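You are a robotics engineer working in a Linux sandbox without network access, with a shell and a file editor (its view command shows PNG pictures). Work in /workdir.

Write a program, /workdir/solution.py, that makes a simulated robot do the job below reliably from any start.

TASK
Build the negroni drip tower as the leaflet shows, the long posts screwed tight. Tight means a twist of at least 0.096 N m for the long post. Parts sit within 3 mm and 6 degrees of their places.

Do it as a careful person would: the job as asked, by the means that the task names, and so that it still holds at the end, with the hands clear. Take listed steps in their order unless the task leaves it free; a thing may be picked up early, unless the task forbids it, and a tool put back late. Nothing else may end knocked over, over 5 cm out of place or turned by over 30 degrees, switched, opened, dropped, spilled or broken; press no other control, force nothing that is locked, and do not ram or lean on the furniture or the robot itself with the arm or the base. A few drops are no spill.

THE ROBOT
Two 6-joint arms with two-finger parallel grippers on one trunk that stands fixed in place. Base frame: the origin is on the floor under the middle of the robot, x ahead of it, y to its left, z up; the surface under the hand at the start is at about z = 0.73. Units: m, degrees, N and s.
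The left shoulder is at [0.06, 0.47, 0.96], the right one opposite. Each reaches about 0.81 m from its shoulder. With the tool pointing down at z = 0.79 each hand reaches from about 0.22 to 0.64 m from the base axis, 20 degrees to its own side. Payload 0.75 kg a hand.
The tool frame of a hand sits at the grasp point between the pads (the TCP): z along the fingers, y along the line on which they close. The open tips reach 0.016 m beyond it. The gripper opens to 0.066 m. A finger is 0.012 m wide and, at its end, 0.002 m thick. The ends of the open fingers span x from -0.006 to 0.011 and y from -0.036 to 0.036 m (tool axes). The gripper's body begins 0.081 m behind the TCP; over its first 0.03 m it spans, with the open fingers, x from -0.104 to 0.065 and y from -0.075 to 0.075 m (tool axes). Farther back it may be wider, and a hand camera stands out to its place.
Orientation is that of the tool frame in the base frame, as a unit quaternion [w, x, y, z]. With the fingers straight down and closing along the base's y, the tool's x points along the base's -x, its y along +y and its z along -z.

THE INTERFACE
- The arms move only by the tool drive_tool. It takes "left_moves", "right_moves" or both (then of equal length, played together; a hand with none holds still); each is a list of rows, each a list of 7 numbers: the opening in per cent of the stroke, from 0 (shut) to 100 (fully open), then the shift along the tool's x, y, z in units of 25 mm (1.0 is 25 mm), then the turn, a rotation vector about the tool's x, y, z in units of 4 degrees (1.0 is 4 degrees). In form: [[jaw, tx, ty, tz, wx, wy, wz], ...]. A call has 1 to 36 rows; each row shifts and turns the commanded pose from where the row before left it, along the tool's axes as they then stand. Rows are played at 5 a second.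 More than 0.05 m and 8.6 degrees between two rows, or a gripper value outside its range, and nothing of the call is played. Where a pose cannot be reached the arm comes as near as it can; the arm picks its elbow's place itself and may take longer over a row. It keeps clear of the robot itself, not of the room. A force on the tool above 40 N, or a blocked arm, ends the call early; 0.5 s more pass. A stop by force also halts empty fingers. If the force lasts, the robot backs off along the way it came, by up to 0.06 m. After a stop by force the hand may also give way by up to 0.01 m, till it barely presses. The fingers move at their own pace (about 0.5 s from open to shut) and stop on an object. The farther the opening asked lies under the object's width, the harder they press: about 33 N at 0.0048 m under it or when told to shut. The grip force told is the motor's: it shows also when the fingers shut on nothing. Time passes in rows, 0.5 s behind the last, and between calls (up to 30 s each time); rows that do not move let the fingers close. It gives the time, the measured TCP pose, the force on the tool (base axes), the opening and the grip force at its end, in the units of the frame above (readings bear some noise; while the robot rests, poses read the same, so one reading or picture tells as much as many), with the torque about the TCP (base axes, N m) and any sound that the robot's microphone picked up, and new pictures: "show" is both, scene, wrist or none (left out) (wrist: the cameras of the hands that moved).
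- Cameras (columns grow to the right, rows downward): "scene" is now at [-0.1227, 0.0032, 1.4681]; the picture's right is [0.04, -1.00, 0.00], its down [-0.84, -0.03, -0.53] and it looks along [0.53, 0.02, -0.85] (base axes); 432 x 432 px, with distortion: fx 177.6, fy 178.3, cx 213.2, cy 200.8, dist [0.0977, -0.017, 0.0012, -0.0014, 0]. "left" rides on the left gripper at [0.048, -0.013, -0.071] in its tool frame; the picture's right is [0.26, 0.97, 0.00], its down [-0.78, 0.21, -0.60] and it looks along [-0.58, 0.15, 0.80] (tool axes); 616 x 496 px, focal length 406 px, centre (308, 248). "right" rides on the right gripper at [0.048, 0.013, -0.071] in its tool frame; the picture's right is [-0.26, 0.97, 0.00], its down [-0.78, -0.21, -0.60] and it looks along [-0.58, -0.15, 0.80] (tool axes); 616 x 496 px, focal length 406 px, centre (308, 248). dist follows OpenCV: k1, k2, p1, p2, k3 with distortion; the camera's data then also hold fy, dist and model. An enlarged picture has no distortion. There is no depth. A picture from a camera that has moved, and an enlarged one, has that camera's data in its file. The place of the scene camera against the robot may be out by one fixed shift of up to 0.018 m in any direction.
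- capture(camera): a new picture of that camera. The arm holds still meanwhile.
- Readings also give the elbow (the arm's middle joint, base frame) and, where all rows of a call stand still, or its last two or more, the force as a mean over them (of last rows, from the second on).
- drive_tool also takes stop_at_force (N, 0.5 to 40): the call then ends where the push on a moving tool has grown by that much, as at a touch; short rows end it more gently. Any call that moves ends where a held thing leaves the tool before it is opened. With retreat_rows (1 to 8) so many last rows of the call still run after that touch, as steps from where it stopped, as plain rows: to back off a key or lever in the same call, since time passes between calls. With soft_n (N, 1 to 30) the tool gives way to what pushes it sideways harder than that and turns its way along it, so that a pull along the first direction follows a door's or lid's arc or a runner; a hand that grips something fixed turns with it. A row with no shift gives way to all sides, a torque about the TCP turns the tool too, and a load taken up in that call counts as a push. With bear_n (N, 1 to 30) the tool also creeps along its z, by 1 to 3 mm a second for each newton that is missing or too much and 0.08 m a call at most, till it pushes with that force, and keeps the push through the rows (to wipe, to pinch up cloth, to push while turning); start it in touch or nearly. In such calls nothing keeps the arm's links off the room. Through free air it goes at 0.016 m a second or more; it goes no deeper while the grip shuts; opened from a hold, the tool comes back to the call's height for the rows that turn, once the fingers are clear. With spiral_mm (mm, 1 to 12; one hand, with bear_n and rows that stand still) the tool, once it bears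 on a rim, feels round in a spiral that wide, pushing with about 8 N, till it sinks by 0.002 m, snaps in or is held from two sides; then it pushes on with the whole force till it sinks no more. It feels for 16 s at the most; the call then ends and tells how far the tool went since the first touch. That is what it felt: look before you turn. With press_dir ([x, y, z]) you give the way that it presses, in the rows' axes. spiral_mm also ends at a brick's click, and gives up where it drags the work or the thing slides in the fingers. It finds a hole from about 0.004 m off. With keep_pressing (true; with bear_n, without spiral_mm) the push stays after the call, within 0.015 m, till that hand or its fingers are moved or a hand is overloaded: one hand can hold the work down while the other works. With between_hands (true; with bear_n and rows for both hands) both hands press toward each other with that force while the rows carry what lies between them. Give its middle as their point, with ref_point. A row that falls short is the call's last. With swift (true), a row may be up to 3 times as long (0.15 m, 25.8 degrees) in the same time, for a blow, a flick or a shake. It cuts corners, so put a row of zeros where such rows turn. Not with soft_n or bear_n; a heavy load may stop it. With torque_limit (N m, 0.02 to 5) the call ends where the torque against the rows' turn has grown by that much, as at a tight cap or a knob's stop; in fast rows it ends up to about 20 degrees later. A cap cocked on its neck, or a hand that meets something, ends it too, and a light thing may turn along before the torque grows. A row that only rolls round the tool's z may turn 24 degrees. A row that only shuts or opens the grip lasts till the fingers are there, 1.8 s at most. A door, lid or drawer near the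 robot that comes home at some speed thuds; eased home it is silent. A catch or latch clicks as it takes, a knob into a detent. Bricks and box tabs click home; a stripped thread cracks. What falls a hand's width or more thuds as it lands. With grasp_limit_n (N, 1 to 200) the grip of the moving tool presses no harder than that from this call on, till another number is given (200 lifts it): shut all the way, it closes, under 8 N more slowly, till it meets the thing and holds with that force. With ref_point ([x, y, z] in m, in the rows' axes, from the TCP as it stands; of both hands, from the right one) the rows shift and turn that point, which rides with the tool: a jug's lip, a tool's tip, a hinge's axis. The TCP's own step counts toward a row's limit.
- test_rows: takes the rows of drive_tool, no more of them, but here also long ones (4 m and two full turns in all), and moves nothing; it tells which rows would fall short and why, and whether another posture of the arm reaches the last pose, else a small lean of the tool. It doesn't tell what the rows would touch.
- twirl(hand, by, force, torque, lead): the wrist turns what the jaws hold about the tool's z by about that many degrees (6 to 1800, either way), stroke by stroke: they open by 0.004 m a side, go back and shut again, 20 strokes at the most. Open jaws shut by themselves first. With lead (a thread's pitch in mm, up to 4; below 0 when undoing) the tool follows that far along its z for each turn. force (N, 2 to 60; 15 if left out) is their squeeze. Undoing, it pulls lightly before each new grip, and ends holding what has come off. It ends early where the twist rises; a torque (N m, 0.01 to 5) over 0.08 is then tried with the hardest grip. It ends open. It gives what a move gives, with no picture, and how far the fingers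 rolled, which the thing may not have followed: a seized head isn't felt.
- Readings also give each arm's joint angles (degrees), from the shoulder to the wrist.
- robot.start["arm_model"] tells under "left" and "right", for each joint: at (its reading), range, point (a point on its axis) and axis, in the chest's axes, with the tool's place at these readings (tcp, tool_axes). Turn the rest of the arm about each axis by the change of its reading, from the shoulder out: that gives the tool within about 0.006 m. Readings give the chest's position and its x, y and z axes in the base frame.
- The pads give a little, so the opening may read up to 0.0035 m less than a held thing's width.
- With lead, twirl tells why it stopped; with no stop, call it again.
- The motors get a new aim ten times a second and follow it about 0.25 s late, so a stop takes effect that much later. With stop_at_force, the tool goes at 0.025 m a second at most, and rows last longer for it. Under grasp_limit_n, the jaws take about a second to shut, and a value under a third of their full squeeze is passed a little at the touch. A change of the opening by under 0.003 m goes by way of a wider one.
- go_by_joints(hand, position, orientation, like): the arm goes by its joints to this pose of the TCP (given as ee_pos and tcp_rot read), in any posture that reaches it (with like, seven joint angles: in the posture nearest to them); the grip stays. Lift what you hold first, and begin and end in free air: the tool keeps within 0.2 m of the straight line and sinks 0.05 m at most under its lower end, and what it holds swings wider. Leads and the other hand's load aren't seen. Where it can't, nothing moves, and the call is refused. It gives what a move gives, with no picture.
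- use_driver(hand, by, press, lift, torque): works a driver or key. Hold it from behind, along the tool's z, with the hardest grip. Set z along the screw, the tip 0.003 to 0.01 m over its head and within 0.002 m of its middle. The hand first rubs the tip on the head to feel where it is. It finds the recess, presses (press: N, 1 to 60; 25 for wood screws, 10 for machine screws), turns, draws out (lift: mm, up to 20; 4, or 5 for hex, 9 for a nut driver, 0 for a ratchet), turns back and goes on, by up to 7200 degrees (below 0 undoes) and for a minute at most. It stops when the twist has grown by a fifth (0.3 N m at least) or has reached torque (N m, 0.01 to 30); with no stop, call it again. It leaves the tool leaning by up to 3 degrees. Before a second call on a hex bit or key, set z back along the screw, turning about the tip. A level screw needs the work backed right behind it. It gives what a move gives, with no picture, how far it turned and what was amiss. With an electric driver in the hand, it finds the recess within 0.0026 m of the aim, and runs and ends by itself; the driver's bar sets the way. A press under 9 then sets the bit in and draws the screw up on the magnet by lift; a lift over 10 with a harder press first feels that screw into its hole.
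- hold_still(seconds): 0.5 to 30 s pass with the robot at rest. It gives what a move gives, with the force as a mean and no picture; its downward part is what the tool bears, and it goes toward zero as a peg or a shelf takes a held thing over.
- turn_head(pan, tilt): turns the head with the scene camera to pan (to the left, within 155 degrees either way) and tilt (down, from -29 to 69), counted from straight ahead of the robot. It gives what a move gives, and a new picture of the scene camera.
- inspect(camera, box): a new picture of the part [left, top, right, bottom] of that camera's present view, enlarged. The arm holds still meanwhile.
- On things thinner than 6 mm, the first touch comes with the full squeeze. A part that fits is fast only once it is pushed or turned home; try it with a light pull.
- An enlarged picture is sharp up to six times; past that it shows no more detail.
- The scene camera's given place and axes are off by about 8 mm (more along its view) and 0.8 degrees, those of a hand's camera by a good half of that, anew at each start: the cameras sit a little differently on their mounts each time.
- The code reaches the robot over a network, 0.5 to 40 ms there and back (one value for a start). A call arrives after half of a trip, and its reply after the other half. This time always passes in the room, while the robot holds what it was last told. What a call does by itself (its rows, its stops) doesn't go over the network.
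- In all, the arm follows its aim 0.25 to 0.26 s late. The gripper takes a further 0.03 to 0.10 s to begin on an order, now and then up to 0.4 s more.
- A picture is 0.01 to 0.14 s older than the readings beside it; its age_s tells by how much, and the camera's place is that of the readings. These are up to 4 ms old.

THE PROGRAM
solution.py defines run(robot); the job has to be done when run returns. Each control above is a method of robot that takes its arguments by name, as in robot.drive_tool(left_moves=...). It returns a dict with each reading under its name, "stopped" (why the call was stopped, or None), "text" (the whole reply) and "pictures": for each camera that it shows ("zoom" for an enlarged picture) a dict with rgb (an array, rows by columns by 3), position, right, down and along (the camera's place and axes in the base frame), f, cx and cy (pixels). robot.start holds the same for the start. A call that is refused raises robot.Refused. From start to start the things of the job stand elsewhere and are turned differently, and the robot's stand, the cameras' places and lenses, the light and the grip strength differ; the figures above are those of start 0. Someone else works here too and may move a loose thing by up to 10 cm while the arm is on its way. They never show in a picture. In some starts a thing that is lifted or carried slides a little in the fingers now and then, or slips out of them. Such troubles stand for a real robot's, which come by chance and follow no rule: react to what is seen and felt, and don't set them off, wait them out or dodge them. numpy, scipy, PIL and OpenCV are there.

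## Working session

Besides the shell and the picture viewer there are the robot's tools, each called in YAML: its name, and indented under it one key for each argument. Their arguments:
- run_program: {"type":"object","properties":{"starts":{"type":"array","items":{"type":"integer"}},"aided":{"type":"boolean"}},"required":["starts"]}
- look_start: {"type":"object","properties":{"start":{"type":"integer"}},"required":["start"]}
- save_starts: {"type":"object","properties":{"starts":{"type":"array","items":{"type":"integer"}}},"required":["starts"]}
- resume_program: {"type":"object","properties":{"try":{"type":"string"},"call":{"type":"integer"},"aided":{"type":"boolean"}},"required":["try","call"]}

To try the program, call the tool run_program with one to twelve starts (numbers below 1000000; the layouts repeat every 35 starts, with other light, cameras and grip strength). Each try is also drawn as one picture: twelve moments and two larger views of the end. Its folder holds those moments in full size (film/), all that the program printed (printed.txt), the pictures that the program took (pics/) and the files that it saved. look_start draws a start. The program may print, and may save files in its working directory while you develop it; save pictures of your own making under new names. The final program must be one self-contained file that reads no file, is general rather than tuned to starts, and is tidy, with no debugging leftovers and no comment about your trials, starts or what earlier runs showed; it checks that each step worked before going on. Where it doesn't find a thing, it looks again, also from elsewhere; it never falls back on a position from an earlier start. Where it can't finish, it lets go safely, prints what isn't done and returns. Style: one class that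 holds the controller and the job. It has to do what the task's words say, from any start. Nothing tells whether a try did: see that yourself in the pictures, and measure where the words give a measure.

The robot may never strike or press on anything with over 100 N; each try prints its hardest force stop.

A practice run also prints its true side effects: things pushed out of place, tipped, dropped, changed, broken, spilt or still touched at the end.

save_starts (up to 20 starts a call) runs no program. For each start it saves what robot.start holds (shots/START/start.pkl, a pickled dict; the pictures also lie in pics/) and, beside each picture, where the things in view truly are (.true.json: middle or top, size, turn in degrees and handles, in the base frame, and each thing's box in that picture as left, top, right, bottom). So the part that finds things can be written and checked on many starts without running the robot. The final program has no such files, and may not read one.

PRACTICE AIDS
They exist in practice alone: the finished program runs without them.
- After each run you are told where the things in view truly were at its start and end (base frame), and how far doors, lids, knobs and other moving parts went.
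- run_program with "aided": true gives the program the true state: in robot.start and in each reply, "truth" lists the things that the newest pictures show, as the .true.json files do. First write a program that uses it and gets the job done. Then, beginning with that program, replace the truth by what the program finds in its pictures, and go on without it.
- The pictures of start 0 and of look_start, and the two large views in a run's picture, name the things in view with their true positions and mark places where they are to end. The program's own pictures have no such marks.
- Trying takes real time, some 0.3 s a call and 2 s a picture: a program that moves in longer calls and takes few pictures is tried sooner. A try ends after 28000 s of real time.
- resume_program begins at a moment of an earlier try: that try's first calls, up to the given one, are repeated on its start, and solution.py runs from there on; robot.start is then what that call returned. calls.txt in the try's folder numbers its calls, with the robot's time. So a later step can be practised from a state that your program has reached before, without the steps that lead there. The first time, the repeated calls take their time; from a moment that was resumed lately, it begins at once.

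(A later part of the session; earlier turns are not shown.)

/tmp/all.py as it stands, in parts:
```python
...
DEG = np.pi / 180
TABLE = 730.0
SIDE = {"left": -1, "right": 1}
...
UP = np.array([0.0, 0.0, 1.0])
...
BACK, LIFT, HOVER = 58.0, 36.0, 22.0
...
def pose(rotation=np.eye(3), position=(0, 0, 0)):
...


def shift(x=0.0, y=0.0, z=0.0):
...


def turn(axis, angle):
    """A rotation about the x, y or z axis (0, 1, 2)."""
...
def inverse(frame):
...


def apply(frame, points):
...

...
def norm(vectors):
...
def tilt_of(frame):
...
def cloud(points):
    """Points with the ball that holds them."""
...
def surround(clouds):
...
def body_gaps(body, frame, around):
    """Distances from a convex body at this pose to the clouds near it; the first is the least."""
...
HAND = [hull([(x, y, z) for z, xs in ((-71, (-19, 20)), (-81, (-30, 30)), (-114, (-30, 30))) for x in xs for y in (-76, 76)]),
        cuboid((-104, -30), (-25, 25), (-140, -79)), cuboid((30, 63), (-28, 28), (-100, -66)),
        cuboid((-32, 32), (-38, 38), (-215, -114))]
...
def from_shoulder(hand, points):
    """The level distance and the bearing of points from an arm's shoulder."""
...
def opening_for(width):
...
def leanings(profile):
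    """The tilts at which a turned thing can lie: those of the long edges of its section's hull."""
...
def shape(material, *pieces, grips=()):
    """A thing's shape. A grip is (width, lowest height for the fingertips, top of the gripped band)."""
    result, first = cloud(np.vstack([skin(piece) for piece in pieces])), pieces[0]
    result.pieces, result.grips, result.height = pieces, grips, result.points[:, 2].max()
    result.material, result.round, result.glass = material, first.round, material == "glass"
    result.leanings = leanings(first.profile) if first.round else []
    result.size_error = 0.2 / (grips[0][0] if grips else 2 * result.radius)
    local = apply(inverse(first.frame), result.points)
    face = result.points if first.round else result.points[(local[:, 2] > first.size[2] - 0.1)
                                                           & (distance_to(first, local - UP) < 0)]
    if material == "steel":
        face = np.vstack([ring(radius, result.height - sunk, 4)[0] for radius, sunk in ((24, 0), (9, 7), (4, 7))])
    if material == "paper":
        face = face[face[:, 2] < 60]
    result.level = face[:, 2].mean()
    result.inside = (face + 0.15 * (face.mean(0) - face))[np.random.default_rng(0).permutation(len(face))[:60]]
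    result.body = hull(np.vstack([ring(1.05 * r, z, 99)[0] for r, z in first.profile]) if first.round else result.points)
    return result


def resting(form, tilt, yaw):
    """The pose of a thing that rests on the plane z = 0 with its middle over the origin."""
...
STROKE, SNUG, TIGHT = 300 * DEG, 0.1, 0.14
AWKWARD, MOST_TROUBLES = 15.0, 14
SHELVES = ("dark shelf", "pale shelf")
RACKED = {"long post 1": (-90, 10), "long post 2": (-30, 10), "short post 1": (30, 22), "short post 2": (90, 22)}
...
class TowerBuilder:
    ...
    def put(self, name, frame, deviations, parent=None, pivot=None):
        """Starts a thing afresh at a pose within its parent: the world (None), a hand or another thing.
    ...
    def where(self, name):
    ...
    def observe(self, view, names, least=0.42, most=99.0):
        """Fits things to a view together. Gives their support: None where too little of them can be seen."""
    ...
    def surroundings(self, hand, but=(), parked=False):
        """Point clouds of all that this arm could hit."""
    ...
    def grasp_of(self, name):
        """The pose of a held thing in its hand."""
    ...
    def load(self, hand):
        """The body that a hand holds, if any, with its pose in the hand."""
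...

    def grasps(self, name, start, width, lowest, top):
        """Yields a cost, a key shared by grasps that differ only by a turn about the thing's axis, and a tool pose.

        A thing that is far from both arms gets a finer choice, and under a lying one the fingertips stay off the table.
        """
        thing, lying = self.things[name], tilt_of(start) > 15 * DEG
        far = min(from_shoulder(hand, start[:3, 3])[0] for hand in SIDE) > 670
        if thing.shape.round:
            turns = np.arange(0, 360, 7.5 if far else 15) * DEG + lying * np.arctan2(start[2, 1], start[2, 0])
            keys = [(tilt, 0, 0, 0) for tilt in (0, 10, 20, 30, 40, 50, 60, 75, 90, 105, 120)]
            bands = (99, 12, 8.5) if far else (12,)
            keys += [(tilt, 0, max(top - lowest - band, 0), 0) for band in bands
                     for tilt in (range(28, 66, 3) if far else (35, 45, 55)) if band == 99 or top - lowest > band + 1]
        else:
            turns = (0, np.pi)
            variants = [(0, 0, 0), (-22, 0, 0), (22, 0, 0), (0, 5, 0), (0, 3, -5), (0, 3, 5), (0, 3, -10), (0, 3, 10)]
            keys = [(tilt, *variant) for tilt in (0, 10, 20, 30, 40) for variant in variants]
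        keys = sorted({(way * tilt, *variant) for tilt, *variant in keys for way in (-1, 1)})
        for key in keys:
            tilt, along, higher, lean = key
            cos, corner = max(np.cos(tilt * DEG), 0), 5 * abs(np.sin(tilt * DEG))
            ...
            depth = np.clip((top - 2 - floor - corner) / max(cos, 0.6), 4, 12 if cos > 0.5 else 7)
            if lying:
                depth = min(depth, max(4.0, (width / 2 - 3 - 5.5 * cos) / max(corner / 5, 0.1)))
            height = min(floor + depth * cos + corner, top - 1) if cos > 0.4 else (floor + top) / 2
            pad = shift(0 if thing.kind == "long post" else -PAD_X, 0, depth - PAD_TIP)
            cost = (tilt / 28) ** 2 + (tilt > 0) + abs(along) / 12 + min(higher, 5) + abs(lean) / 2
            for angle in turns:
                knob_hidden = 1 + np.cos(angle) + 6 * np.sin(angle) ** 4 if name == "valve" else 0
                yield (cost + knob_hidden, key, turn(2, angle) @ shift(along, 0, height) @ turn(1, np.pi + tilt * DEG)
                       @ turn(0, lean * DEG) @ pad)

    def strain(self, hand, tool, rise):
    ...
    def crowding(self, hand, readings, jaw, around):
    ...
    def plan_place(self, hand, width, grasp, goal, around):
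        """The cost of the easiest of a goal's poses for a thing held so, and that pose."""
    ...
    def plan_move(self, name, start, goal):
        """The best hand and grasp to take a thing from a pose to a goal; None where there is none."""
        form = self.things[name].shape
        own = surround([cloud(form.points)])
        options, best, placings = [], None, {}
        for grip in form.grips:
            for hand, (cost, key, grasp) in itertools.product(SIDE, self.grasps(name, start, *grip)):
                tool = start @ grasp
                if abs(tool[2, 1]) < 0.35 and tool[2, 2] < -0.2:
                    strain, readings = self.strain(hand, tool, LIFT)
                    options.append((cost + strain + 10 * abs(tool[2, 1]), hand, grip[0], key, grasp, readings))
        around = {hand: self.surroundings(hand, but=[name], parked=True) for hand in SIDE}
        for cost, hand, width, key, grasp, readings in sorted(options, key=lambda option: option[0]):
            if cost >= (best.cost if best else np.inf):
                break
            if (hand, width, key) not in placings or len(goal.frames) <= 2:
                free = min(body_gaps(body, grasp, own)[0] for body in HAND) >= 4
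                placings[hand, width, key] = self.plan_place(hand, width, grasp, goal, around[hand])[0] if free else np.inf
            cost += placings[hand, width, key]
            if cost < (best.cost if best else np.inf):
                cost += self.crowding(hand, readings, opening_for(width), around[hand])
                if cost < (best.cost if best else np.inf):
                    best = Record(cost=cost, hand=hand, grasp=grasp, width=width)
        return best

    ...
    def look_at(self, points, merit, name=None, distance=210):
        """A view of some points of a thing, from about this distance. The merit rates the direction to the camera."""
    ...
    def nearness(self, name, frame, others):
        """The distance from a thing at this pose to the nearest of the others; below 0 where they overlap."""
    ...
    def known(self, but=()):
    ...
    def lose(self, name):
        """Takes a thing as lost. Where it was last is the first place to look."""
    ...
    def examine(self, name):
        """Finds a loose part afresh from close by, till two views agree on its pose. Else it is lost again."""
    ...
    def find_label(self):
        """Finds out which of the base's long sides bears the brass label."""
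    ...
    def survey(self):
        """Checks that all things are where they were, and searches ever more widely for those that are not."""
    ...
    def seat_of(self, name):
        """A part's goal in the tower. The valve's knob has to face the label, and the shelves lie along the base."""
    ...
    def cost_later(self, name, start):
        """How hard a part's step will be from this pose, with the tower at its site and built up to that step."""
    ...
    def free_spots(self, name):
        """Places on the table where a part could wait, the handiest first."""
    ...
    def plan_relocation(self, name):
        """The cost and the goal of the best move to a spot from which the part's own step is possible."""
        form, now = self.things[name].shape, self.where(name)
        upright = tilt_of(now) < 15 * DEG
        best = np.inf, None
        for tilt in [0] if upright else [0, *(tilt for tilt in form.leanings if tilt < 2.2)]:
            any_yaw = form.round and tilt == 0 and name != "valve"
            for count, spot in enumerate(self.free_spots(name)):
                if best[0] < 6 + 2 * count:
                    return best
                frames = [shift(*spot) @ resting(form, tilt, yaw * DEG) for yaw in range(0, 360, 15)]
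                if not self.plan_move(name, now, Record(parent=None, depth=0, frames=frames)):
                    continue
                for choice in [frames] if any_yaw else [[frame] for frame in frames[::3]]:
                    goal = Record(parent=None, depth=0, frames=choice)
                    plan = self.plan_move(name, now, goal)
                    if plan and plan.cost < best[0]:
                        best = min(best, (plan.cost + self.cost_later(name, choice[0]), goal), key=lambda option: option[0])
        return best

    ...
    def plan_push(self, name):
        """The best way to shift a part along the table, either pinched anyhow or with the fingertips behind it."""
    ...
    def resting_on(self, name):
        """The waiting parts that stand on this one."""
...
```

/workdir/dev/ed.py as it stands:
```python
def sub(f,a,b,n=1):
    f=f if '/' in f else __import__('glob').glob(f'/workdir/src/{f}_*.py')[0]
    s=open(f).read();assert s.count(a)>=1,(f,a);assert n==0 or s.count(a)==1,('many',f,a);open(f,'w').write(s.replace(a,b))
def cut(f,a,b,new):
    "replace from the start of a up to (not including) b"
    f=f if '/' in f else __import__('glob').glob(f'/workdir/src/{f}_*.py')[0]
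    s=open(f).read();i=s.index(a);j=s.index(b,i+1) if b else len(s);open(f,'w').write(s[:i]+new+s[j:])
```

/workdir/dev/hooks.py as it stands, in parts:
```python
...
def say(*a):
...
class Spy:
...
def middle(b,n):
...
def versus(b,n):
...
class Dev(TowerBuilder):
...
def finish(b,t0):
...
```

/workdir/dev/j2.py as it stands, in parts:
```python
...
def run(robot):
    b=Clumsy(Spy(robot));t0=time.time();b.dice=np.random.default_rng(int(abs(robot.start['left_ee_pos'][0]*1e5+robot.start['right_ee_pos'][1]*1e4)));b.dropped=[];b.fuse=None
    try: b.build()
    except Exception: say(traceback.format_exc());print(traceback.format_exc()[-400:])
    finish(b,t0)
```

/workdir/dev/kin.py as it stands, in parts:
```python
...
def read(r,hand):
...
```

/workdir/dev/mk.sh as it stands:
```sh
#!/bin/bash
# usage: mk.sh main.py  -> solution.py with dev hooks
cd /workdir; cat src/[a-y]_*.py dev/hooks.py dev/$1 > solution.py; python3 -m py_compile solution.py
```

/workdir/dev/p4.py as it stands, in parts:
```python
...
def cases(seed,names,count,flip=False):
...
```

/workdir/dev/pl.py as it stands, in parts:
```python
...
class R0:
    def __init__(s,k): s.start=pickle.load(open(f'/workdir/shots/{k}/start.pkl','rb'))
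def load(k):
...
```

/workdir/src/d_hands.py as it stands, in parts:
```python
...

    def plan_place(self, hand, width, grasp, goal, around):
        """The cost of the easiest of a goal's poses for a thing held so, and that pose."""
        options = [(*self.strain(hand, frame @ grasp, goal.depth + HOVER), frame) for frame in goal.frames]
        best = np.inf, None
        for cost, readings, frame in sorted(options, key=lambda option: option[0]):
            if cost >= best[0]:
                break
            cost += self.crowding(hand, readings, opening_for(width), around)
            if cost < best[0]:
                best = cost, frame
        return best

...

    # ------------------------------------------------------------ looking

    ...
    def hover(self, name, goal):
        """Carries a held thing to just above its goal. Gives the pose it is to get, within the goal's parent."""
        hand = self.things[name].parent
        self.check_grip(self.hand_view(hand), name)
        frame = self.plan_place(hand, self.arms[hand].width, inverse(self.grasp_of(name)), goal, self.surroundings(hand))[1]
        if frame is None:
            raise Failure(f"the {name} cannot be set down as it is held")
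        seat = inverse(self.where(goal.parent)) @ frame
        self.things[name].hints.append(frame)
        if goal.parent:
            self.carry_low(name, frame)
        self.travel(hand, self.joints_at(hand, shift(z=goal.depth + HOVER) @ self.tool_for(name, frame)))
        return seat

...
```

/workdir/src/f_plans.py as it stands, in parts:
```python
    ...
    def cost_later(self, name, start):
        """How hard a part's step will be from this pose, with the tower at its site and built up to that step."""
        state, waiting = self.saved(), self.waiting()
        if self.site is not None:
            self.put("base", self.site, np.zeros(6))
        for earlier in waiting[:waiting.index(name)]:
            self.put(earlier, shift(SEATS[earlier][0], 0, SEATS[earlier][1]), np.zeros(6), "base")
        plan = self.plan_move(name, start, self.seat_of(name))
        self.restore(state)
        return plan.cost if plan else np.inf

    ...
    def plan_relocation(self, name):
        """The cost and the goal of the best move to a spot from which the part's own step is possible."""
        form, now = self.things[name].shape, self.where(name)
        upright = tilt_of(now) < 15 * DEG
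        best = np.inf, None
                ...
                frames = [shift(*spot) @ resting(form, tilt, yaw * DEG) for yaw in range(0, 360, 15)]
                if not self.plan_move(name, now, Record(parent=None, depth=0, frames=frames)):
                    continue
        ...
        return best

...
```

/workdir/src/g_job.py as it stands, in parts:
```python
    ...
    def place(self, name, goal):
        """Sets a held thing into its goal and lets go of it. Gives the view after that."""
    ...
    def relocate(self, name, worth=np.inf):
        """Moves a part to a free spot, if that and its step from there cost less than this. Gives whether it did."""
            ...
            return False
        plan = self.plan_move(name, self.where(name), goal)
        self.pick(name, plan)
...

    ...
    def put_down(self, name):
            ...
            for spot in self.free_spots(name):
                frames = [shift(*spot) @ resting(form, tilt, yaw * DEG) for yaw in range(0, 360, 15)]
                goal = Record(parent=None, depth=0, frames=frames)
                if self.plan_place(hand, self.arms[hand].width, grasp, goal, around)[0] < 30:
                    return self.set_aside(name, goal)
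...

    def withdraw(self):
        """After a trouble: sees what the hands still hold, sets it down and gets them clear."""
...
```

```bash
cd /workdir && grep -v "^  go\|^  see" runs/037_start17/log.txt | sed -n '/DROP long post 1/,/install..funnel/p' | cut -c1-170; grep -n "see 29[01]\|see 31[0-7]\|see 4[01][0-9]" runs/037_start17/log.txt | cut -c1-200; cat dev/ov.py
```

```text
!! DROP long post 1 [596.3 265.6 868.2 y-102 t0.5]
  CALL 174 drive_tool | None | left joints allow a turn about the tool's z of: [180.0, -160.0] | heard: thud
!! call 175 install['long post 1'] Failure injected drop ['install', 'place', 'hover', 'travel', 'follow', 'follow', 'drive']
withdraw[] call 175 t=571.1 cpu=147
survey[] call 179 t=581.9 cpu=147
  find_all 190 missing []
  find_all 190 missing []
scan[2] call 190 t=None cpu=151
work[] call 190 t=None cpu=151
  site [323.7 41.7 729.9 y91 t0.1] [323.7 41.7 729.9 y91 t0.1]
install['long post 1'] call 190 t=None cpu=168
  held left tilt 20 gap 19.6 cost 2
  slid 200 long post 1 [-1.2 0.5 107.5 y165 t158.7]
  slid 208 long post 1 [-0.6 0.4 107.7 y165 t157.0]
  slid 210 long post 1 [-0.8 0.5 107.4 y165 t154.6]
  lower 210 long post 1 6.2
  slid 221 long post 1 [-0.3 0.3 107.2 y165 t155.2]
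  lower 221 long post 1 -0.5
  seat 224 long post 1 [326 -25 825] err[13 -2  1] t0/0
screw_in['long post 1'] call 224 t=662.7 cpu=171
  CALL 272 drive_tool | stopped in row 3 (right hand): the torque grew by the amount asked; the commanded pose is now the measured one | right joints allow a turn about t
  roll 10 twist 0.255 sq 24 gap 19.6
  roll 10 twist 0.121 sq 25 gap 19.6
  roll 10 twist 0.242 sq 25 gap 19.7
install['long post 2'] call 286 t=784.7 cpu=173
!! call 291 pick['long post 2'] Failure the long post 2 is not where it was ['pick', 'look_before', 'miss']
withdraw[] call 291 t=804.8 cpu=174
survey[] call 295 t=816.0 cpu=174
  find_all 306 missing []
  ex 314 long post 2 [544 325 744] err[16 -3  3] t94/90
  find_all 314 missing []
scan[2] call 314 t=877.6 cpu=218
work[] call 314 t=877.6 cpu=218
install['long post 2'] call 314 t=877.6 cpu=224
!! call 317 pick['long post 2'] Failure the long post 2 is not where it was ['pick', 'look_before', 'miss']
withdraw[] call 317 t=900.4 cpu=225
survey[] call 321 t=910.8 cpu=225
  find_all 332 missing []
  ex 340 long post 2 [556 316 746] err[ 28 -12   5] t93/90
  find_all 340 missing []
scan[2] call 340 t=974.1 cpu=267
work[] call 340 t=974.1 cpu=267
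install['long post 2'] call 340 t=974.1 cpu=273
  held left tilt 90 gap 19.6 cost 17
  slid 349 long post 2 [10.4 -0.9 105.5 y-168 t89.6]
  slid 361 long post 2 [8.1 -1.1 99.2 y-9 t96.6]
  lower 361 long post 2 16.6
  slid 372 long post 2 [9.0 -1.0 98.4 y-16 t95.0]
  lower 376 long post 2 4.2
  slid 378 long post 2 [9.0 -1.0 97.8 y-14 t93.7]
  slid 387 long post 2 [8.9 -1.1 97.7 y-6 t93.4]
  lower 387 long post 2 3.9
  slid 400 long post 2 [9.2 -1.1 97.3 y5 t91.4]
  lower 400 long post 2 1.4
  seat 403 long post 2 [321 104 825] err[16  0 -4] t0/178
screw_in['long post 2'] call 403 t=1084.5 cpu=278
  CALL 414 drive_tool | None | left joints allow a turn about the tool's z of: [320.0, -20.0] | heard: thud
!! call 419 screw_in['long post 2'] Failure the long post 2 is not where it was ['screw_in', 'miss']
withdraw[] call 419 t=1122.4 cpu=279
survey[] call 424 t=1135.1 cpu=279
  find_all 435 missing []
  ex 440 long post 2 [378 189 750] err[14 -2  0] t80/81
  find_all 440 missing []
scan[2] call 440 t=1172.5 cpu=300
work[] call 440 t=1172.5 cpu=300
install['long post 2'] call 440 t=1172.5 cpu=305
relocate['dark shelf'] call 440 t=1172.5 cpu=305
  held left tilt 0 gap 53.0 cost 14
  lower 452 dark shelf -0.0
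  held left tilt 50 gap 19.6 cost 6
  lower 471 long post 2 -0.6
  seat 474 long post 2 [321 104 825] err[14 -2  1] t0/0
screw_in['long post 2'] call 474 t=1271.0 cpu=342
  CALL 514 drive_tool | stopped in row 19 (left hand): the torque grew by the amount asked; the commanded pose is now the measured one | left joints allow a turn about th
  roll 10 twist 0.158 sq 25 gap 19.7
  roll 10 twist 0.157 sq 25 gap 19.7
  roll 10 twist 0.193 sq 25 gap 19.6
install['flask'] call 528 t=1380.7 cpu=343
!! call 530 pick['flask'] Failure the flask is not where it was ['pick', 'look_before', 'miss']
withdraw[] call 530 t=1389.8 cpu=344
survey[] call 534 t=1397.7 cpu=344
  find_all 545 missing []
  ex 547 flask [544 490 763] err[17 -3  0] t0/0
  find_all 547 missing []
scan[2] call 547 t=1419.0 cpu=362
work[] call 547 t=1419.0 cpu=362
install['flask'] call 547 t=1419.0 cpu=367
  held left tilt 0 gap 23.0 cost 1
  lower 563 flask -0.1
  seat 566 flask [322  38 783] err[12 -2  0] t0/0
install['funnel'] call 566 t=1463.2 cpu=369
351:  see 291 left longpost2:0.02/0.0
352:  see 291 left rack:1.00/0.0 shortpost1:0.93/0.0 shortpost2:0.91/0.0
378:  see 310 left rack:0.99/0.0 paleshelf:0.89/0.0
379:  see 310 left longpost2:0.55/1.8
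381:  see 312 left rack:0.99/0.0 shelfrest:0.40/0.0 longblock:0.96/0.0 paleshelf:0.93/0.0
382:  see 312 left longpost2:0.61/12.9
384:  see 314 left base:0.76/0.1 rack:1.00/0.0 shelfrest:0.55/0.0 darkshelf:1.00/0.0 paleshelf:0.94/0.0
385:  see 314 left longpost2:0.85/20.2
392:  see 317 left longpost2:0.39/0.0
393:  see 317 left shelfrest:0.30/0.0 paleshelf:0.78/0.0
523:  see 400 left longpost2:0.56/0.1
524:  see 400 left longpost2:0.86/2.9
528:  see 403 left longpost1:0.91/0.3 longpost2:0.94/1.5
532:  see 406 left base:0.98/0.6 longpost2:0.64/1.4
540:  see 415 left base:0.85/0.3 longpost2:0.08/0.2
541:  see 415 left base:0.94/0.3 longpost2:0.07/0.4
# ov.py RUN_START call[b] ... : overlays after (or b: before) the fit -> /tmp/b.png
exec(open('/workdir/dev/vl.py').read())
from plot import grid
ims=[]
for k in sys.argv[2:]:
    b,v=vload(f"{sys.argv[1]}/vw/{int(k.rstrip('br')):04d}*.pkl",k[-1] not in 'br')
    im=draw(b,v,[n for n in b.known() if b.in_view(v,n) and k[-1]!='r']);cv2.putText(im,k,(5,18),0,.6,(255,255,0),2);ims.append(im)
grid(ims,3 if len(ims)!=4 else 2)
```

```bash
cd /workdir && ls runs/037_start17/vw | grep -v after | sed -n '40,75p' | tr '\n' ' '; OMP_NUM_THREADS=1 python3 dev/ov.py 037_start17 291 310 312 314 317 340
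```

```text
0150.pkl 0163.pkl 0165.pkl 0172.pkl 0190_pano.pkl 0192.pkl 0200.pkl 0202.pkl 0204.pkl 0208.pkl 0210.pkl 0212.pkl 0214.pkl 0221.pkl 0224.pkl 0229.pkl 0238.pkl 0243.pkl 0251.pkl 0259.pkl 0267.pkl 0276.pkl 0285.pkl 0291.pkl 0306_pano.pkl 0308.pkl 0310.pkl 0312.pkl 0314.pkl 0317.pkl 0332_pano.pkl 0334.pkl 0336.pkl 0338.pkl 0340.pkl 0342.pkl 
```

View /tmp/b.png

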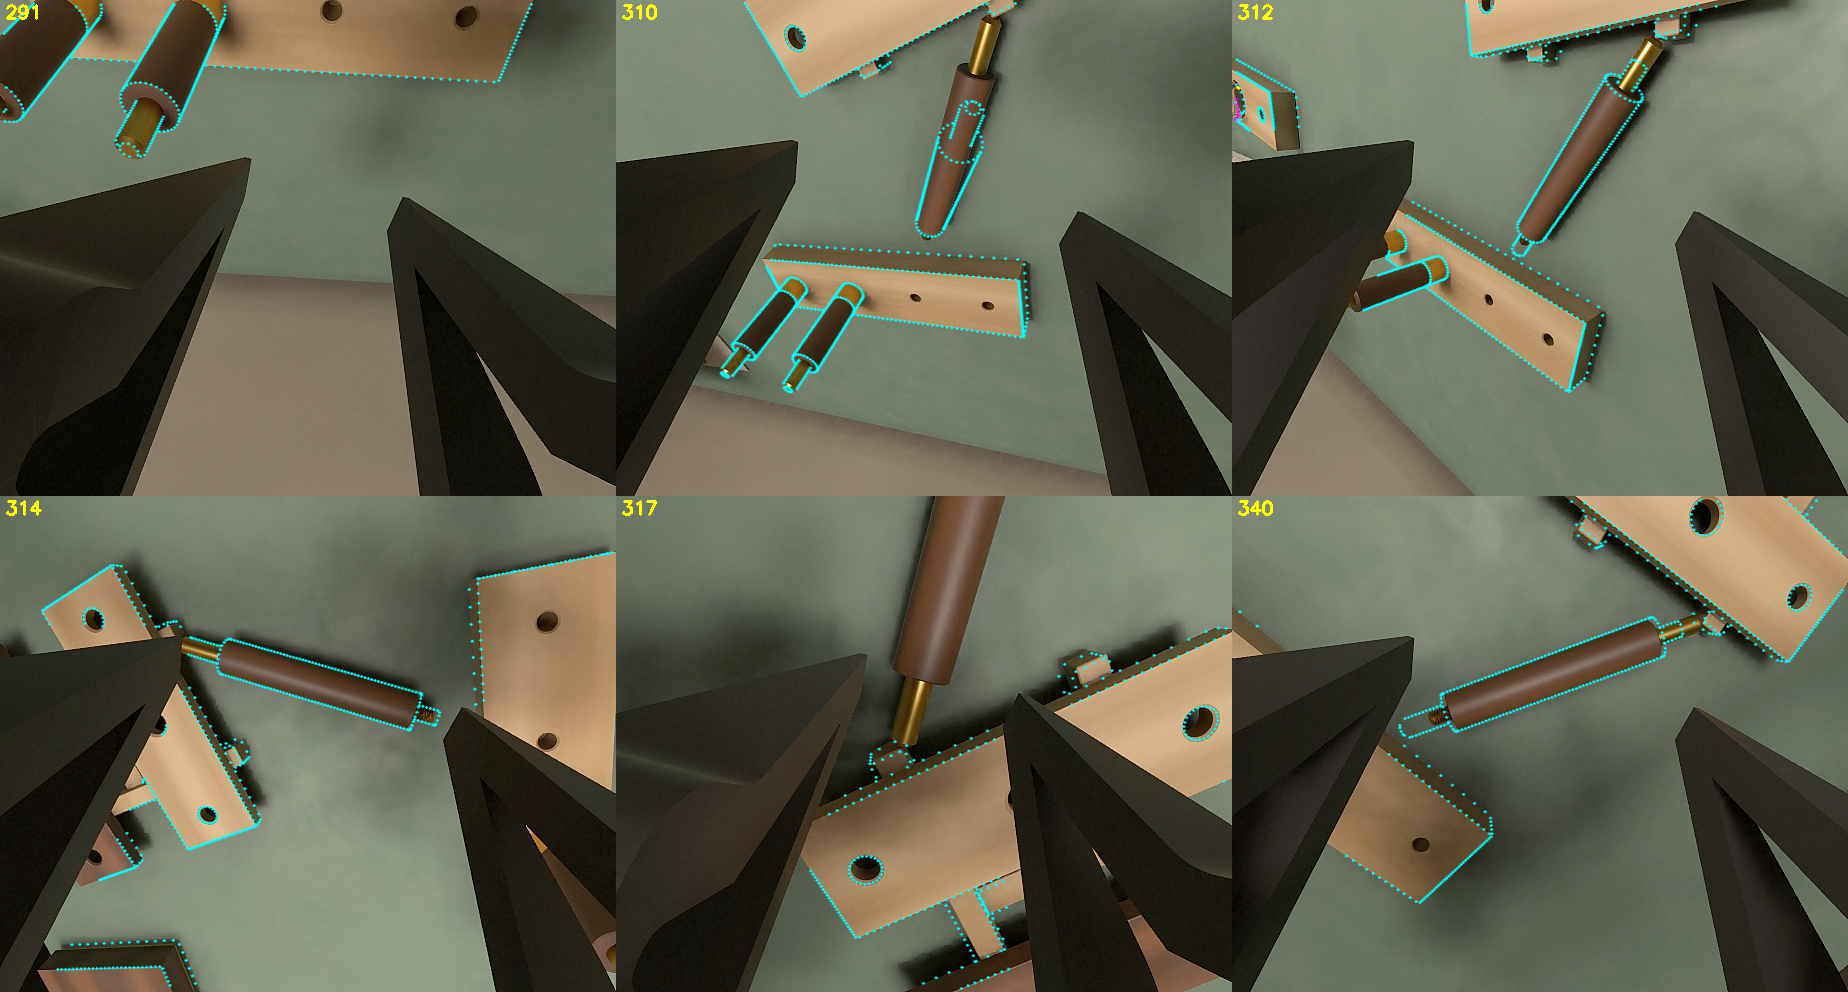

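```bash
cd /workdir && rm -rf /tmp/src_v7 && cp -r src /tmp/src_v7 && cat > /tmp/e.py <<'EOF'
exec(open('/workdir/dev/ed.py').read())
sub('a','''    """A thing's shape. A grip is (width, lowest height for the fingertips, top of the gripped band)."""
''','''    """A thing's shape. A grip is (width, lowest height for the fingertips, top of the gripped band).

    A turned thing that stands on its head is gripped at its widest band, with the heights counted from the head.
    """
''')
sub('a','''    result.leanings = leanings(first.profile) if first.round else []
''','''    result.leanings, result.head_grips = [], []
    if first.round:
        radii, heights = first.profile[first.profile[:, 0] == first.profile[:, 0].max()].T
        result.leanings, result.band = leanings(first.profile), (heights.min(), heights.max())
        result.head_grips = [(2 * radii[0], result.height - heights.max() + 1, result.height - heights.min(), True)]
''')
sub('a','''AWKWARD, MOST_TROUBLES = 15.0, 14
''','''AWKWARD, MOST_TROUBLES, UPENDED = 15.0, 14, 115 * DEG
''')
sub('d','''    def grasps(self, name, start, width, lowest, top):''','''    def grasps(self, name, start, width, lowest, top, upended=False):''')
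sub('d','''        A thing that is far from both arms gets a finer choice, and under a lying one the fingertips stay off the table.
        """
        thing, lying = self.things[name], tilt_of(start) > 15 * DEG
        far = min(from_shoulder(hand, start[:3, 3])[0] for hand in SIDE) > 670
''','''        A far or upended thing gets a finer choice, and under a lying one the fingertips stay off the table.
        """
        thing = self.things[name]
        flip = shift(z=thing.shape.height) @ turn(0, np.pi) if upended else np.eye(4)
        start = start @ flip
        lying = tilt_of(start) > 15 * DEG
        fine = upended or min(from_shoulder(hand, start[:3, 3])[0] for hand in SIDE) > 670
''')
sub('d','7.5 if far else 15','7.5 if fine else 15')
sub('d','(99, 12, 8.5) if far else','(99, 12, 8.5) if fine else')
sub('d','range(28, 66, 3) if far else','range(28, 66, 3) if fine else')
sub('d','''                yield (cost + knob_hidden, key, turn(2, angle) @ shift(along, 0, height) @ turn(1, np.pi + tilt * DEG)
                       @ turn(0, lean * DEG) @ pad)
''','''                yield (cost + knob_hidden, (*key, upended), flip @ turn(2, angle) @ shift(along, 0, height)
                       @ turn(1, np.pi + tilt * DEG) @ turn(0, lean * DEG) @ pad)
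''')
sub('d','''        for grip in form.grips:
''','''        for grip in form.grips + form.head_grips * bool(tilt_of(start) > UPENDED):
''')
sub('f','''        """The cost and the goal of the best move to a spot from which the part's own step is possible."""
        form, now = self.things[name].shape, self.where(name)
        upright = tilt_of(now) < 15 * DEG
        best = np.inf, None
        for tilt in [0] if upright else [0, *(tilt for tilt in form.leanings if tilt < 2.2)]:
''','''        """The cost and the goal of the best move to a spot from which the part's own step is possible.

        An upended part that cannot be laid on its side is let go just over the table, tipped so that it rights itself.
        """
        form, now = self.things[name].shape, self.where(name)
        rests = [(0, 0)] + [(tilt, 0) for tilt in form.leanings if tilt < UPENDED and tilt_of(now) > 15 * DEG]
        rests += [(70 * DEG, 4), (70 * DEG, 20)] * bool(tilt_of(now) > UPENDED)
        best = np.inf, None
        for tilt, fall in [rest for rest in rests if tilt_of(now) - rest[0] < 130 * DEG]:
''')
sub('f','''                frames = [shift(*spot) @ resting(form, tilt, yaw * DEG) for yaw in range(0, 360, 15)]
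                if not self.plan_move''','''                frames = [shift(*spot + fall * UP) @ resting(form, tilt, yaw * DEG) for yaw in range(0, 360, 15)]
                if not self.plan_move''')
sub('f','''                        best = min(best, (plan.cost + self.cost_later(name, choice[0]), goal), key=lambda option: option[0])
''','''                        cost = plan.cost + fall / 2 + self.cost_later(name, choice[0])
                        best = min(best, (cost, goal), key=lambda option: option[0])
''')
EOF
python3 /tmp/e.py && cat dev/lib.py | head -30 && cat dev/p4.py
```

```text
import glob,pickle,sys,time,json
for _f in sorted(glob.glob('/workdir/src/[a-z]_*.py')): pass
exec(compile(''.join(open(f).read() for f in sorted(glob.glob('/workdir/src/[a-y]_*.py'))),'/tmp/all.py','exec'))
open('/tmp/all.py','w').write(''.join(open(f).read() for f in sorted(glob.glob('/workdir/src/[a-y]_*.py'))))
from plot import grid,plot
np.set_printoptions(precision=2,suppress=True,linewidth=220)
KIND={'tower base':'base','copper funnel':'funnel','infusion chamber':'chamber','peel basket':'basket','drip spreader':'spreader','drip valve':'valve','reservoir lid':'lid'}
def truthposes(truth):
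    out={};n={}
    for t in truth:
        k=KIND.get(t['name'],t['name'])
        if k not in SHAPES: continue
        name=k
        if k in('long post','short post','finial'): n[k]=n.get(k,0)+1;name=f'{k} {n[k]}'
        T=shift(t['centre'][0]*1e3,t['centre'][1]*1e3,t['foot_top_z'][0]*1e3)@turn(2,t['yaw']*DEG)
        if k=='valve': T=T@turn(2,-np.pi/2)@shift(-5.5)
        out[name]=T
    return out
def draw(b,view,names,gamma=.7,zoom=1):
    im=cv2.resize((255*(view.rgb/255.)**gamma).astype(np.uint8),None,fx=zoom,fy=zoom,interpolation=cv2.INTER_CUBIC)
    for n in names:
        o=b.outline(view,n)
        if len(o.points)==0: continue
        for u,bd in zip(b.trace(view,o).pixels,o.looks): cv2.circle(im,tuple(((u+.5)*zoom*16-8).astype(int)),13,[(0,255,255),(255,0,255),(255,255,0)][bd],-1,cv2.LINE_AA,4)
    return im
def calstr(b):
    return '\n'.join(f"{h} off {b.mean[a.offsets]/DEG} stand {b.mean[a.stand[:2]]/DEG} {b.mean[a.stand[3:]]} mount {b.mean[a.mount[:3]]/DEG} {b.mean[a.mount[3:]]}" for h,a in b.arms.items())+f"\nscene {b.mean[b.scene.mount[:3]]/DEG} {b.mean[b.scene.mount[3:]]}"
"planner test: parts lying at random places in the state of their own step"
exec(open('/workdir/dev/vl.py').read())
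import re
def snaps(run):
    out={}
    for l in open(f'/workdir/runs/{run}/log.txt'):
        m=re.match(r"install\['(.*)'\] call (\d+)",l)
        if m: out.setdefault(m[1],f'{run}/st/{int(m[2]):04d}_install.pkl')
    return out
def cases(seed,names,count,flip=False):
    rng=np.random.default_rng(seed);runs=['033_start7','033_start8','030_start0','030_start5','030_start6']
    for n in names:
        for k in range(count):
            run=runs[rng.integers(len(runs))];b=sload(snaps(run)[n]);f=b.things[n].shape
            T=[t for t in leanings(f.pieces[0].profile) if (t>2.2)==flip] if f.round else []
            if not T and flip: break
            tilt=T[rng.integers(len(T))] if T else 0
            a,c=b.where(n)[:2,3],b.where('base')[:2,3]
            while True:
                p=a+(c-a)*rng.random()+rng.normal(size=2)*60;F=shift(*p,TABLE)@resting(f,tilt,rng.random()*6.283)
                if b.over_table(apply(F,f.points)).min()>0 and -.5<b.nearness(n,F,b.known(but=[n])) and p[0]>205: break
            b.put(n,F,np.zeros(6));yield b,n,run,F
if __name__=='__main__':
    names=[n for n in SEATS if not n.endswith('2')][int(sys.argv[1])::2]
    for n in names:
        if b:=SHAPES[n.rstrip(' 1')].round: print(n,np.round(np.array(leanings(SHAPES[n.rstrip(' 1')].pieces[0].profile))/DEG))
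        out=[]
        for b,n,run,F in cases(1,[n],6):
            t=time.process_time();p=b.plan_move(n,F,b.seat_of(n));r='d%.0f'%p.cost if p else None
            if not p: c,g=b.plan_relocation(n);r='r%.0f'%c if g else 'X'
            if r=='X':
                pp=b.plan_push(n);r='P%.0f[%.0f,%.0f]'%(pp.cost,*pp.way[:2]) if pp else 'X'
            out.append(f"{r}({F[0,3]:.0f},{F[1,3]:.0f} t{tilt_of(F)/DEG:.0f} g{b.nearness(n,F,b.known(but=[n])):.0f} {time.process_time()-t:.0f}s)")
        print('  ',n,*out,flush=True)
```

```bash
cd /workdir && cat > dev/p5.py <<'EOF'
"planner test for upended parts"
__name__='x';exec(open('/workdir/dev/p4.py').read())
for n in ['flask','funnel','chamber','basket','spreader','valve','reservoir','lid'][int(sys.argv[1])::2]:
    for b,n,run,F in cases(2,[n],3,True):
        t=time.process_time();p=b.plan_move(n,F,b.seat_of(n));r='d%.0f'%p.cost if p else None
        if not p:
            c,g=b.plan_relocation(n);r='X'
            if g:
                p=b.plan_move(n,F,g);G=g.frames[0];r='r%.0f move %.0f t%.0f fall%.0f lean %.0f w%.0f'%(c,p.cost,tilt_of(G)/DEG,apply(G,b.things[n].shape.points)[:,2].min()-TABLE,180-tilt_of(F@p.grasp)/DEG,p.width)
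        if r=='X':
            pp=b.plan_push(n);r='P%.0f[%.0f,%.0f]'%(pp.cost,*pp.way[:2]) if pp else 'X'
        print(n,f"{r} ({F[0,3]:.0f},{F[1,3]:.0f} t{tilt_of(F)/DEG:.0f} g{b.nearness(n,F,b.known(but=[n])):.0f} {time.process_time()-t:.0f}s)",flush=True)
EOF
export OMP_NUM_THREADS=1; (timeout 550 python3 dev/p5.py 0 > /tmp/p0.txt 2>&1 &) ; timeout 550 python3 dev/p5.py 1 > /tmp/p1.txt 2>&1; sleep 5; cat /tmp/p0.txt /tmp/p1.txt
```

```text
flask P6[0,110] (530,23 t180 g49 119s)
flask r26 move 21 t70 fall4 lean 50 w54 (472,-89 t180 g19 195s)
flask P-5[28,106] (396,60 t180 g6 145s)
funnel P2[-34,9] (430,-283 t180 g9 200s)
funnel P-1[-55,-95] (499,-128 t180 g1 136s)
funnel P3[0,110] (430,-8 t180 g42 175s)
```

```bash
cd /workdir && pkill -f p5.py; cat > /tmp/e.py <<'EOF'
exec(open('/workdir/dev/ed.py').read())
cut('d','''    def plan_place(self''','''    # ------------------------------------------------------------ looking''','''    def plan_place(self, name, hand, width, grasp, goal, around):
        """The cost of the easiest of a goal's poses for a thing held so, and that pose.

        A thing that is laid down is turned about its axis so that the fingers stay level.
        """
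        frames, points = goal.frames, self.things[name].shape.points
        if tilt_of(frames[0]) > 15 * DEG:
            spins = [turn(2, np.arctan2(grasp[0, 1], grasp[1, 1]) + half) for half in (0, np.pi)]
            spin = min(spins, key=lambda spin: (frames[0] @ spin @ grasp)[2, 2])
            rise = apply(frames[0], points)[:, 2].min() - apply(frames[0] @ spin, points)[:, 2].min()
            frames = [shift(z=rise) @ frame @ spin for frame in frames]
        options = [(*self.strain(hand, frame @ grasp, goal.depth + HOVER), frame) for frame in frames
                   if (frame @ grasp)[2, 2] < -0.2]
        best = np.inf, None
        for cost, readings, frame in sorted(options, key=lambda option: option[0]):
            if cost >= best[0]:
                break
            cost += self.crowding(hand, readings, opening_for(width), around)
            if cost < best[0]:
                best = cost, frame
        return best

    def picks(self, name, start):
        """The ways within reach to grip a thing at this pose, the easiest first. Their crowding is left open."""
        form, result = self.things[name].shape, []
        for grip in form.grips + form.head_grips * bool(tilt_of(start) > UPENDED):
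            for hand, (cost, key, grasp) in itertools.product(SIDE, self.grasps(name, start, *grip)):
                tool = start @ grasp
                strain, readings = self.strain(hand, tool, LIFT) if abs(tool[2, 1]) < 0.35 and tool[2, 2] < -0.2 else (0, None)
                if readings:
                    result.append(Record(cost=cost + strain + 10 * abs(tool[2, 1]), hand=hand, width=grip[0], grasp=grasp,
                                         key=(hand, grip[0], key), readings=readings, crowding=None))
        return sorted(result, key=lambda pick: pick.cost)

    def plan_move(self, name, picks, goal):
        """The best of these picks to take a thing to a goal, with the whole cost; None where there is none."""
        own = surround([cloud(self.things[name].shape.points)])
        around = {hand: self.surroundings(hand, but=[name], parked=True) for hand in SIDE}
        best, least, placings = None, np.inf, {}
        for pick in picks:
            hand, width, grasp = pick.hand, pick.width, pick.grasp
            if pick.cost + (pick.crowding or 0) >= least:
                continue
            if pick.key not in placings or len(goal.frames) <= 2:
                free = min(body_gaps(body, grasp, own)[0] for body in HAND) >= 4
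                placings[pick.key] = self.plan_place(name, hand, width, grasp, goal, around[hand])[0] if free else np.inf
            cost = pick.cost + placings[pick.key]
            if cost < least:
                if pick.crowding is None:
                    pick.crowding = self.crowding(hand, pick.readings, opening_for(width), around[hand])
                if cost + pick.crowding < least:
                    least = cost + pick.crowding
                    best = Record(cost=least, hand=hand, grasp=grasp, width=width)
        return best

''')
sub('d','''        frame = self.plan_place(hand, self.arms[hand].width, inverse(self.grasp_of(name)), goal, self.surroundings(hand))[1]
''','''        grasp = inverse(self.grasp_of(name))
        frame = self.plan_place(name, hand, self.arms[hand].width, grasp, goal, self.surroundings(hand))[1]
''')
sub('f','self.plan_move(name, start, self.seat_of(name))','self.plan_move(name, self.picks(name, start), self.seat_of(name))')
sub('f','''        best = np.inf, None
        for tilt, fall in''','''        best, picks = (np.inf, None), self.picks(name, now)
        for tilt, fall in''')
sub('f','self.plan_move(name, now, ','self.plan_move(name, picks, ',0)
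sub('g','self.plan_move(name, self.where(name), ','self.plan_move(name, self.picks(name, self.where(name)), ',0)
sub('g','self.plan_place(hand, self','self.plan_place(name, hand, self')
EOF
python3 /tmp/e.py && sed -i 's/b.plan_move(n,F,/b.plan_move(n,b.picks(n,F),/g' dev/p4.py dev/p5.py && grep -n "plan_move\|plan_place" src/*.py dev/hooks.py dev/fake.py | cut -c1-190
export OMP_NUM_THREADS=1; (timeout 500 python3 dev/p5.py 0 > /tmp/p0.txt 2>&1 &) ; timeout 500 python3 dev/p5.py 1 > /tmp/p1.txt 2>&1; sleep 5; cat /tmp/p0.txt /tmp/p1.txt
```

```text
src/d_hands.py:57:    def plan_place(self, name, hand, width, grasp, goal, around):
src/d_hands.py:91:    def plan_move(self, name, picks, goal):
src/d_hands.py:102:                placings[pick.key] = self.plan_place(name, hand, width, grasp, goal, around[hand])[0] if free else np.inf
src/d_hands.py:287:        frame = self.plan_place(name, hand, self.arms[hand].width, grasp, goal, self.surroundings(hand))[1]
src/f_plans.py:22:        plan = self.plan_move(name, self.picks(name, start), self.seat_of(name))
src/f_plans.py:120:                if not self.plan_move(name, picks, Record(parent=None, depth=0, frames=frames)):
src/f_plans.py:124:                    plan = self.plan_move(name, picks, goal)
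src/g_job.py:36:        plan = self.plan_move(name, self.picks(name, self.where(name)), goal)
src/g_job.py:192:            plan = self.plan_move(name, self.picks(name, self.where(name)), self.seat_of(name))
src/g_job.py:282:                if self.plan_place(name, hand, self.arms[hand].width, grasp, goal, around)[0] < 30:
flask r15 move 6 t90 fall0 lean 46 w54 (530,23 t180 g49 46s)
flask r14 move 7 t90 fall0 lean 43 w54 (472,-89 t180 g19 63s)
flask r16 move 9 t90 fall0 lean 46 w54 (396,60 t180 g6 105s)
chamber r20 move 16 t73 fall0 lean 61 w48 (466,-50 t180 g13 41s)
chamber r19 move 16 t73 fall0 lean 49 w48 (465,-94 t180 g25 75s)
chamber r18 move 16 t73 fall0 lean 49 w48 (428,-56 t180 g27 85s)
spreader r30 move 18 t70 fall20 lean 37 w47 (371,-273 t180 g60 58s)
funnel r28 move 18 t90 fall0 lean 52 w31 (430,-283 t180 g9 204s)
funnel r33 move 20 t90 fall0 lean 31 w31 (499,-128 t180 g1 69s)
funnel r24 move 13 t90 fall0 lean 37 w31 (430,-8 t180 g42 123s)
basket r23 move 19 t82 fall0 lean 37 w47 (375,-401 t180 g50 60s)
basket r25 move 20 t82 fall0 lean 37 w47 (407,79 t180 g2 30s)
```

```bash
cd /workdir && cat > /tmp/e.py <<'EOF'
exec(open('/workdir/dev/ed.py').read())
sub('d','''    def plan_move(self, name, picks, goal):
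        """The best of these picks to take a thing to a goal, with the whole cost; None where there is none."""''','''    def plan_move(self, name, picks, goal, least=np.inf):
        """The best of these picks to take a thing to a goal, with the whole cost; None where none costs less than this."""''')
sub('d','best, least, placings = None, np.inf, {}','best, placings = None, {}')
sub('f','Record(parent=None, depth=0, frames=frames)):','Record(parent=None, depth=0, frames=frames), best[0]):')
sub('f','''                    plan = self.plan_move(name, picks, goal)
                    if plan and plan.cost < best[0]:''','''                    plan = self.plan_move(name, picks, goal, best[0] - 2 - fall / 2)
                    if plan:''')
EOF
python3 /tmp/e.py; cat /tmp/p0.txt /tmp/p1.txt | tail -8; ls shots; cat > dev/j3.py <<'EOF'
def lay(b,name,tilt,fall):
    form=b.things[name].shape;picks=b.picks(name,b.where(name));best=None
    for spot in b.free_spots(name)[:6]:
        goal=Record(parent=None,depth=0,frames=[shift(*spot+fall*UP)@resting(form,tilt,y*DEG) for y in range(0,360,15)])
        p=b.plan_move(name,picks,goal,best[0].cost if best else np.inf)
        if p: best=p,goal
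    if not best: say('no way',name,tilt/DEG);return False
    b.pick(name,best[0]);b.place(name,best[1]);return True
def true_tilt(b,name):
    return [t for t in b.robot.truth if t['kind']==name][0]['tilt']
def run(robot):
    global UPENDED
    b=Dev(Spy(robot));t0=time.time()
    jobs={0:['lid','flask','spreader'],3:['spreader','chamber','lid'],5:['basket','reservoir','spreader'],6:['funnel','valve','lid'],12:['spreader','basket','valve'],13:['lid','reservoir','funnel']}
    k=min(jobs,key=lambda k:norm(np.array(pickle.load(open(f'/workdir/shots/{k}/start.pkl','rb'))['left_ee_pos'])-robot.start['left_ee_pos']))
    try:
        b.withdraw();b.survey();b.find_label()
        for name in jobs[k]:
            try:
                say('=====',name);form=b.things[name].shape
                for other in b.resting_on(name): b.relocate(other)
                if name in('spreader','lid'): ok=lay(b,name,105*DEG,18) or lay(b,name,100*DEG,30)
                else:
                    ok=lay(b,name,[t for t in form.leanings if t<1.6][-1],0)
                    if ok:
                        b.examine(name);UPENDED=70*DEG;ok=lay(b,name,np.pi,1) or lay(b,name,165*DEG,8);UPENDED=115*DEG
                if not ok: continue
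                at=apply(b.where(name),form.centre);b.put(name,shift(at[0]+25,at[1]-20,TABLE+40),np.zeros(6));b.lose(name)
                b.withdraw();b.survey();say('  FOUND',b.robot.n,versus(b,name))
                if abs(tilt_of(b.where(name))/DEG-true_tilt(b,name))>25:
                    t=[t for t in b.robot.truth if t['kind']==name][0];e=middle(b,'base')-[t for t in b.robot.truth if t['kind']=='base'][0]['c']
                    if t['tilt']<170: continue
                    b.put(name,shift(*(t['c']+e)[:2],TABLE)@resting(form,np.pi,0),[0,0,0,8,8,.3]);b.observe(b.look_at(apply(b.where(name),form.inside[:12]),lambda w:w[2],name),[name],least=0);say('  HELPED',versus(b,name))
                for _ in range(3):
                    if tilt_of(b.where(name))<15*DEG: break
                    if not b.relocate(name): say('cannot relocate');break
                    say('  NOW',b.robot.n,versus(b,name))
            except (Failure,robot.Refused) as e:
                say('!! trouble',e);b.withdraw();b.survey()
    except Exception: say(traceback.format_exc());print(traceback.format_exc()[-400:])
    finish(b,t0)
EOF
python3 - <<'EOF'
import pickle
for k in (0,3,5,6,12,13): print(k,pickle.load(open(f'/workdir/shots/{k}/start.pkl','rb'))['left_ee_pos'])
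EOF
dev/mk.sh j3.py
```

```text
chamber r19 move 16 t73 fall0 lean 49 w48 (465,-94 t180 g25 75s)
chamber r18 move 16 t73 fall0 lean 49 w48 (428,-56 t180 g27 85s)
spreader r30 move 18 t70 fall20 lean 37 w47 (371,-273 t180 g60 58s)
funnel r28 move 18 t90 fall0 lean 52 w31 (430,-283 t180 g9 204s)
funnel r33 move 20 t90 fall0 lean 31 w31 (499,-128 t180 g1 69s)
funnel r24 move 13 t90 fall0 lean 37 w31 (430,-8 t180 g42 123s)
basket r23 move 19 t82 fall0 lean 37 w47 (375,-401 t180 g50 60s)
basket r25 move 20 t82 fall0 lean 37 w47 (407,79 t180 g2 30s)
0
1
10
11
12
13
14
15
16
17
18
19
2
3
4
5
6
7
8
9
0 [0.3547, 0.2209, 1.0603]
3 [0.4293, 0.2899, 1.0311]
5 [0.4261, 0.2299, 0.9703]
6 [0.3872, 0.2676, 1.0655]
12 [0.2735, 0.0937, 1.074]
13 [0.4344, 0.3177, 1.0321]
```

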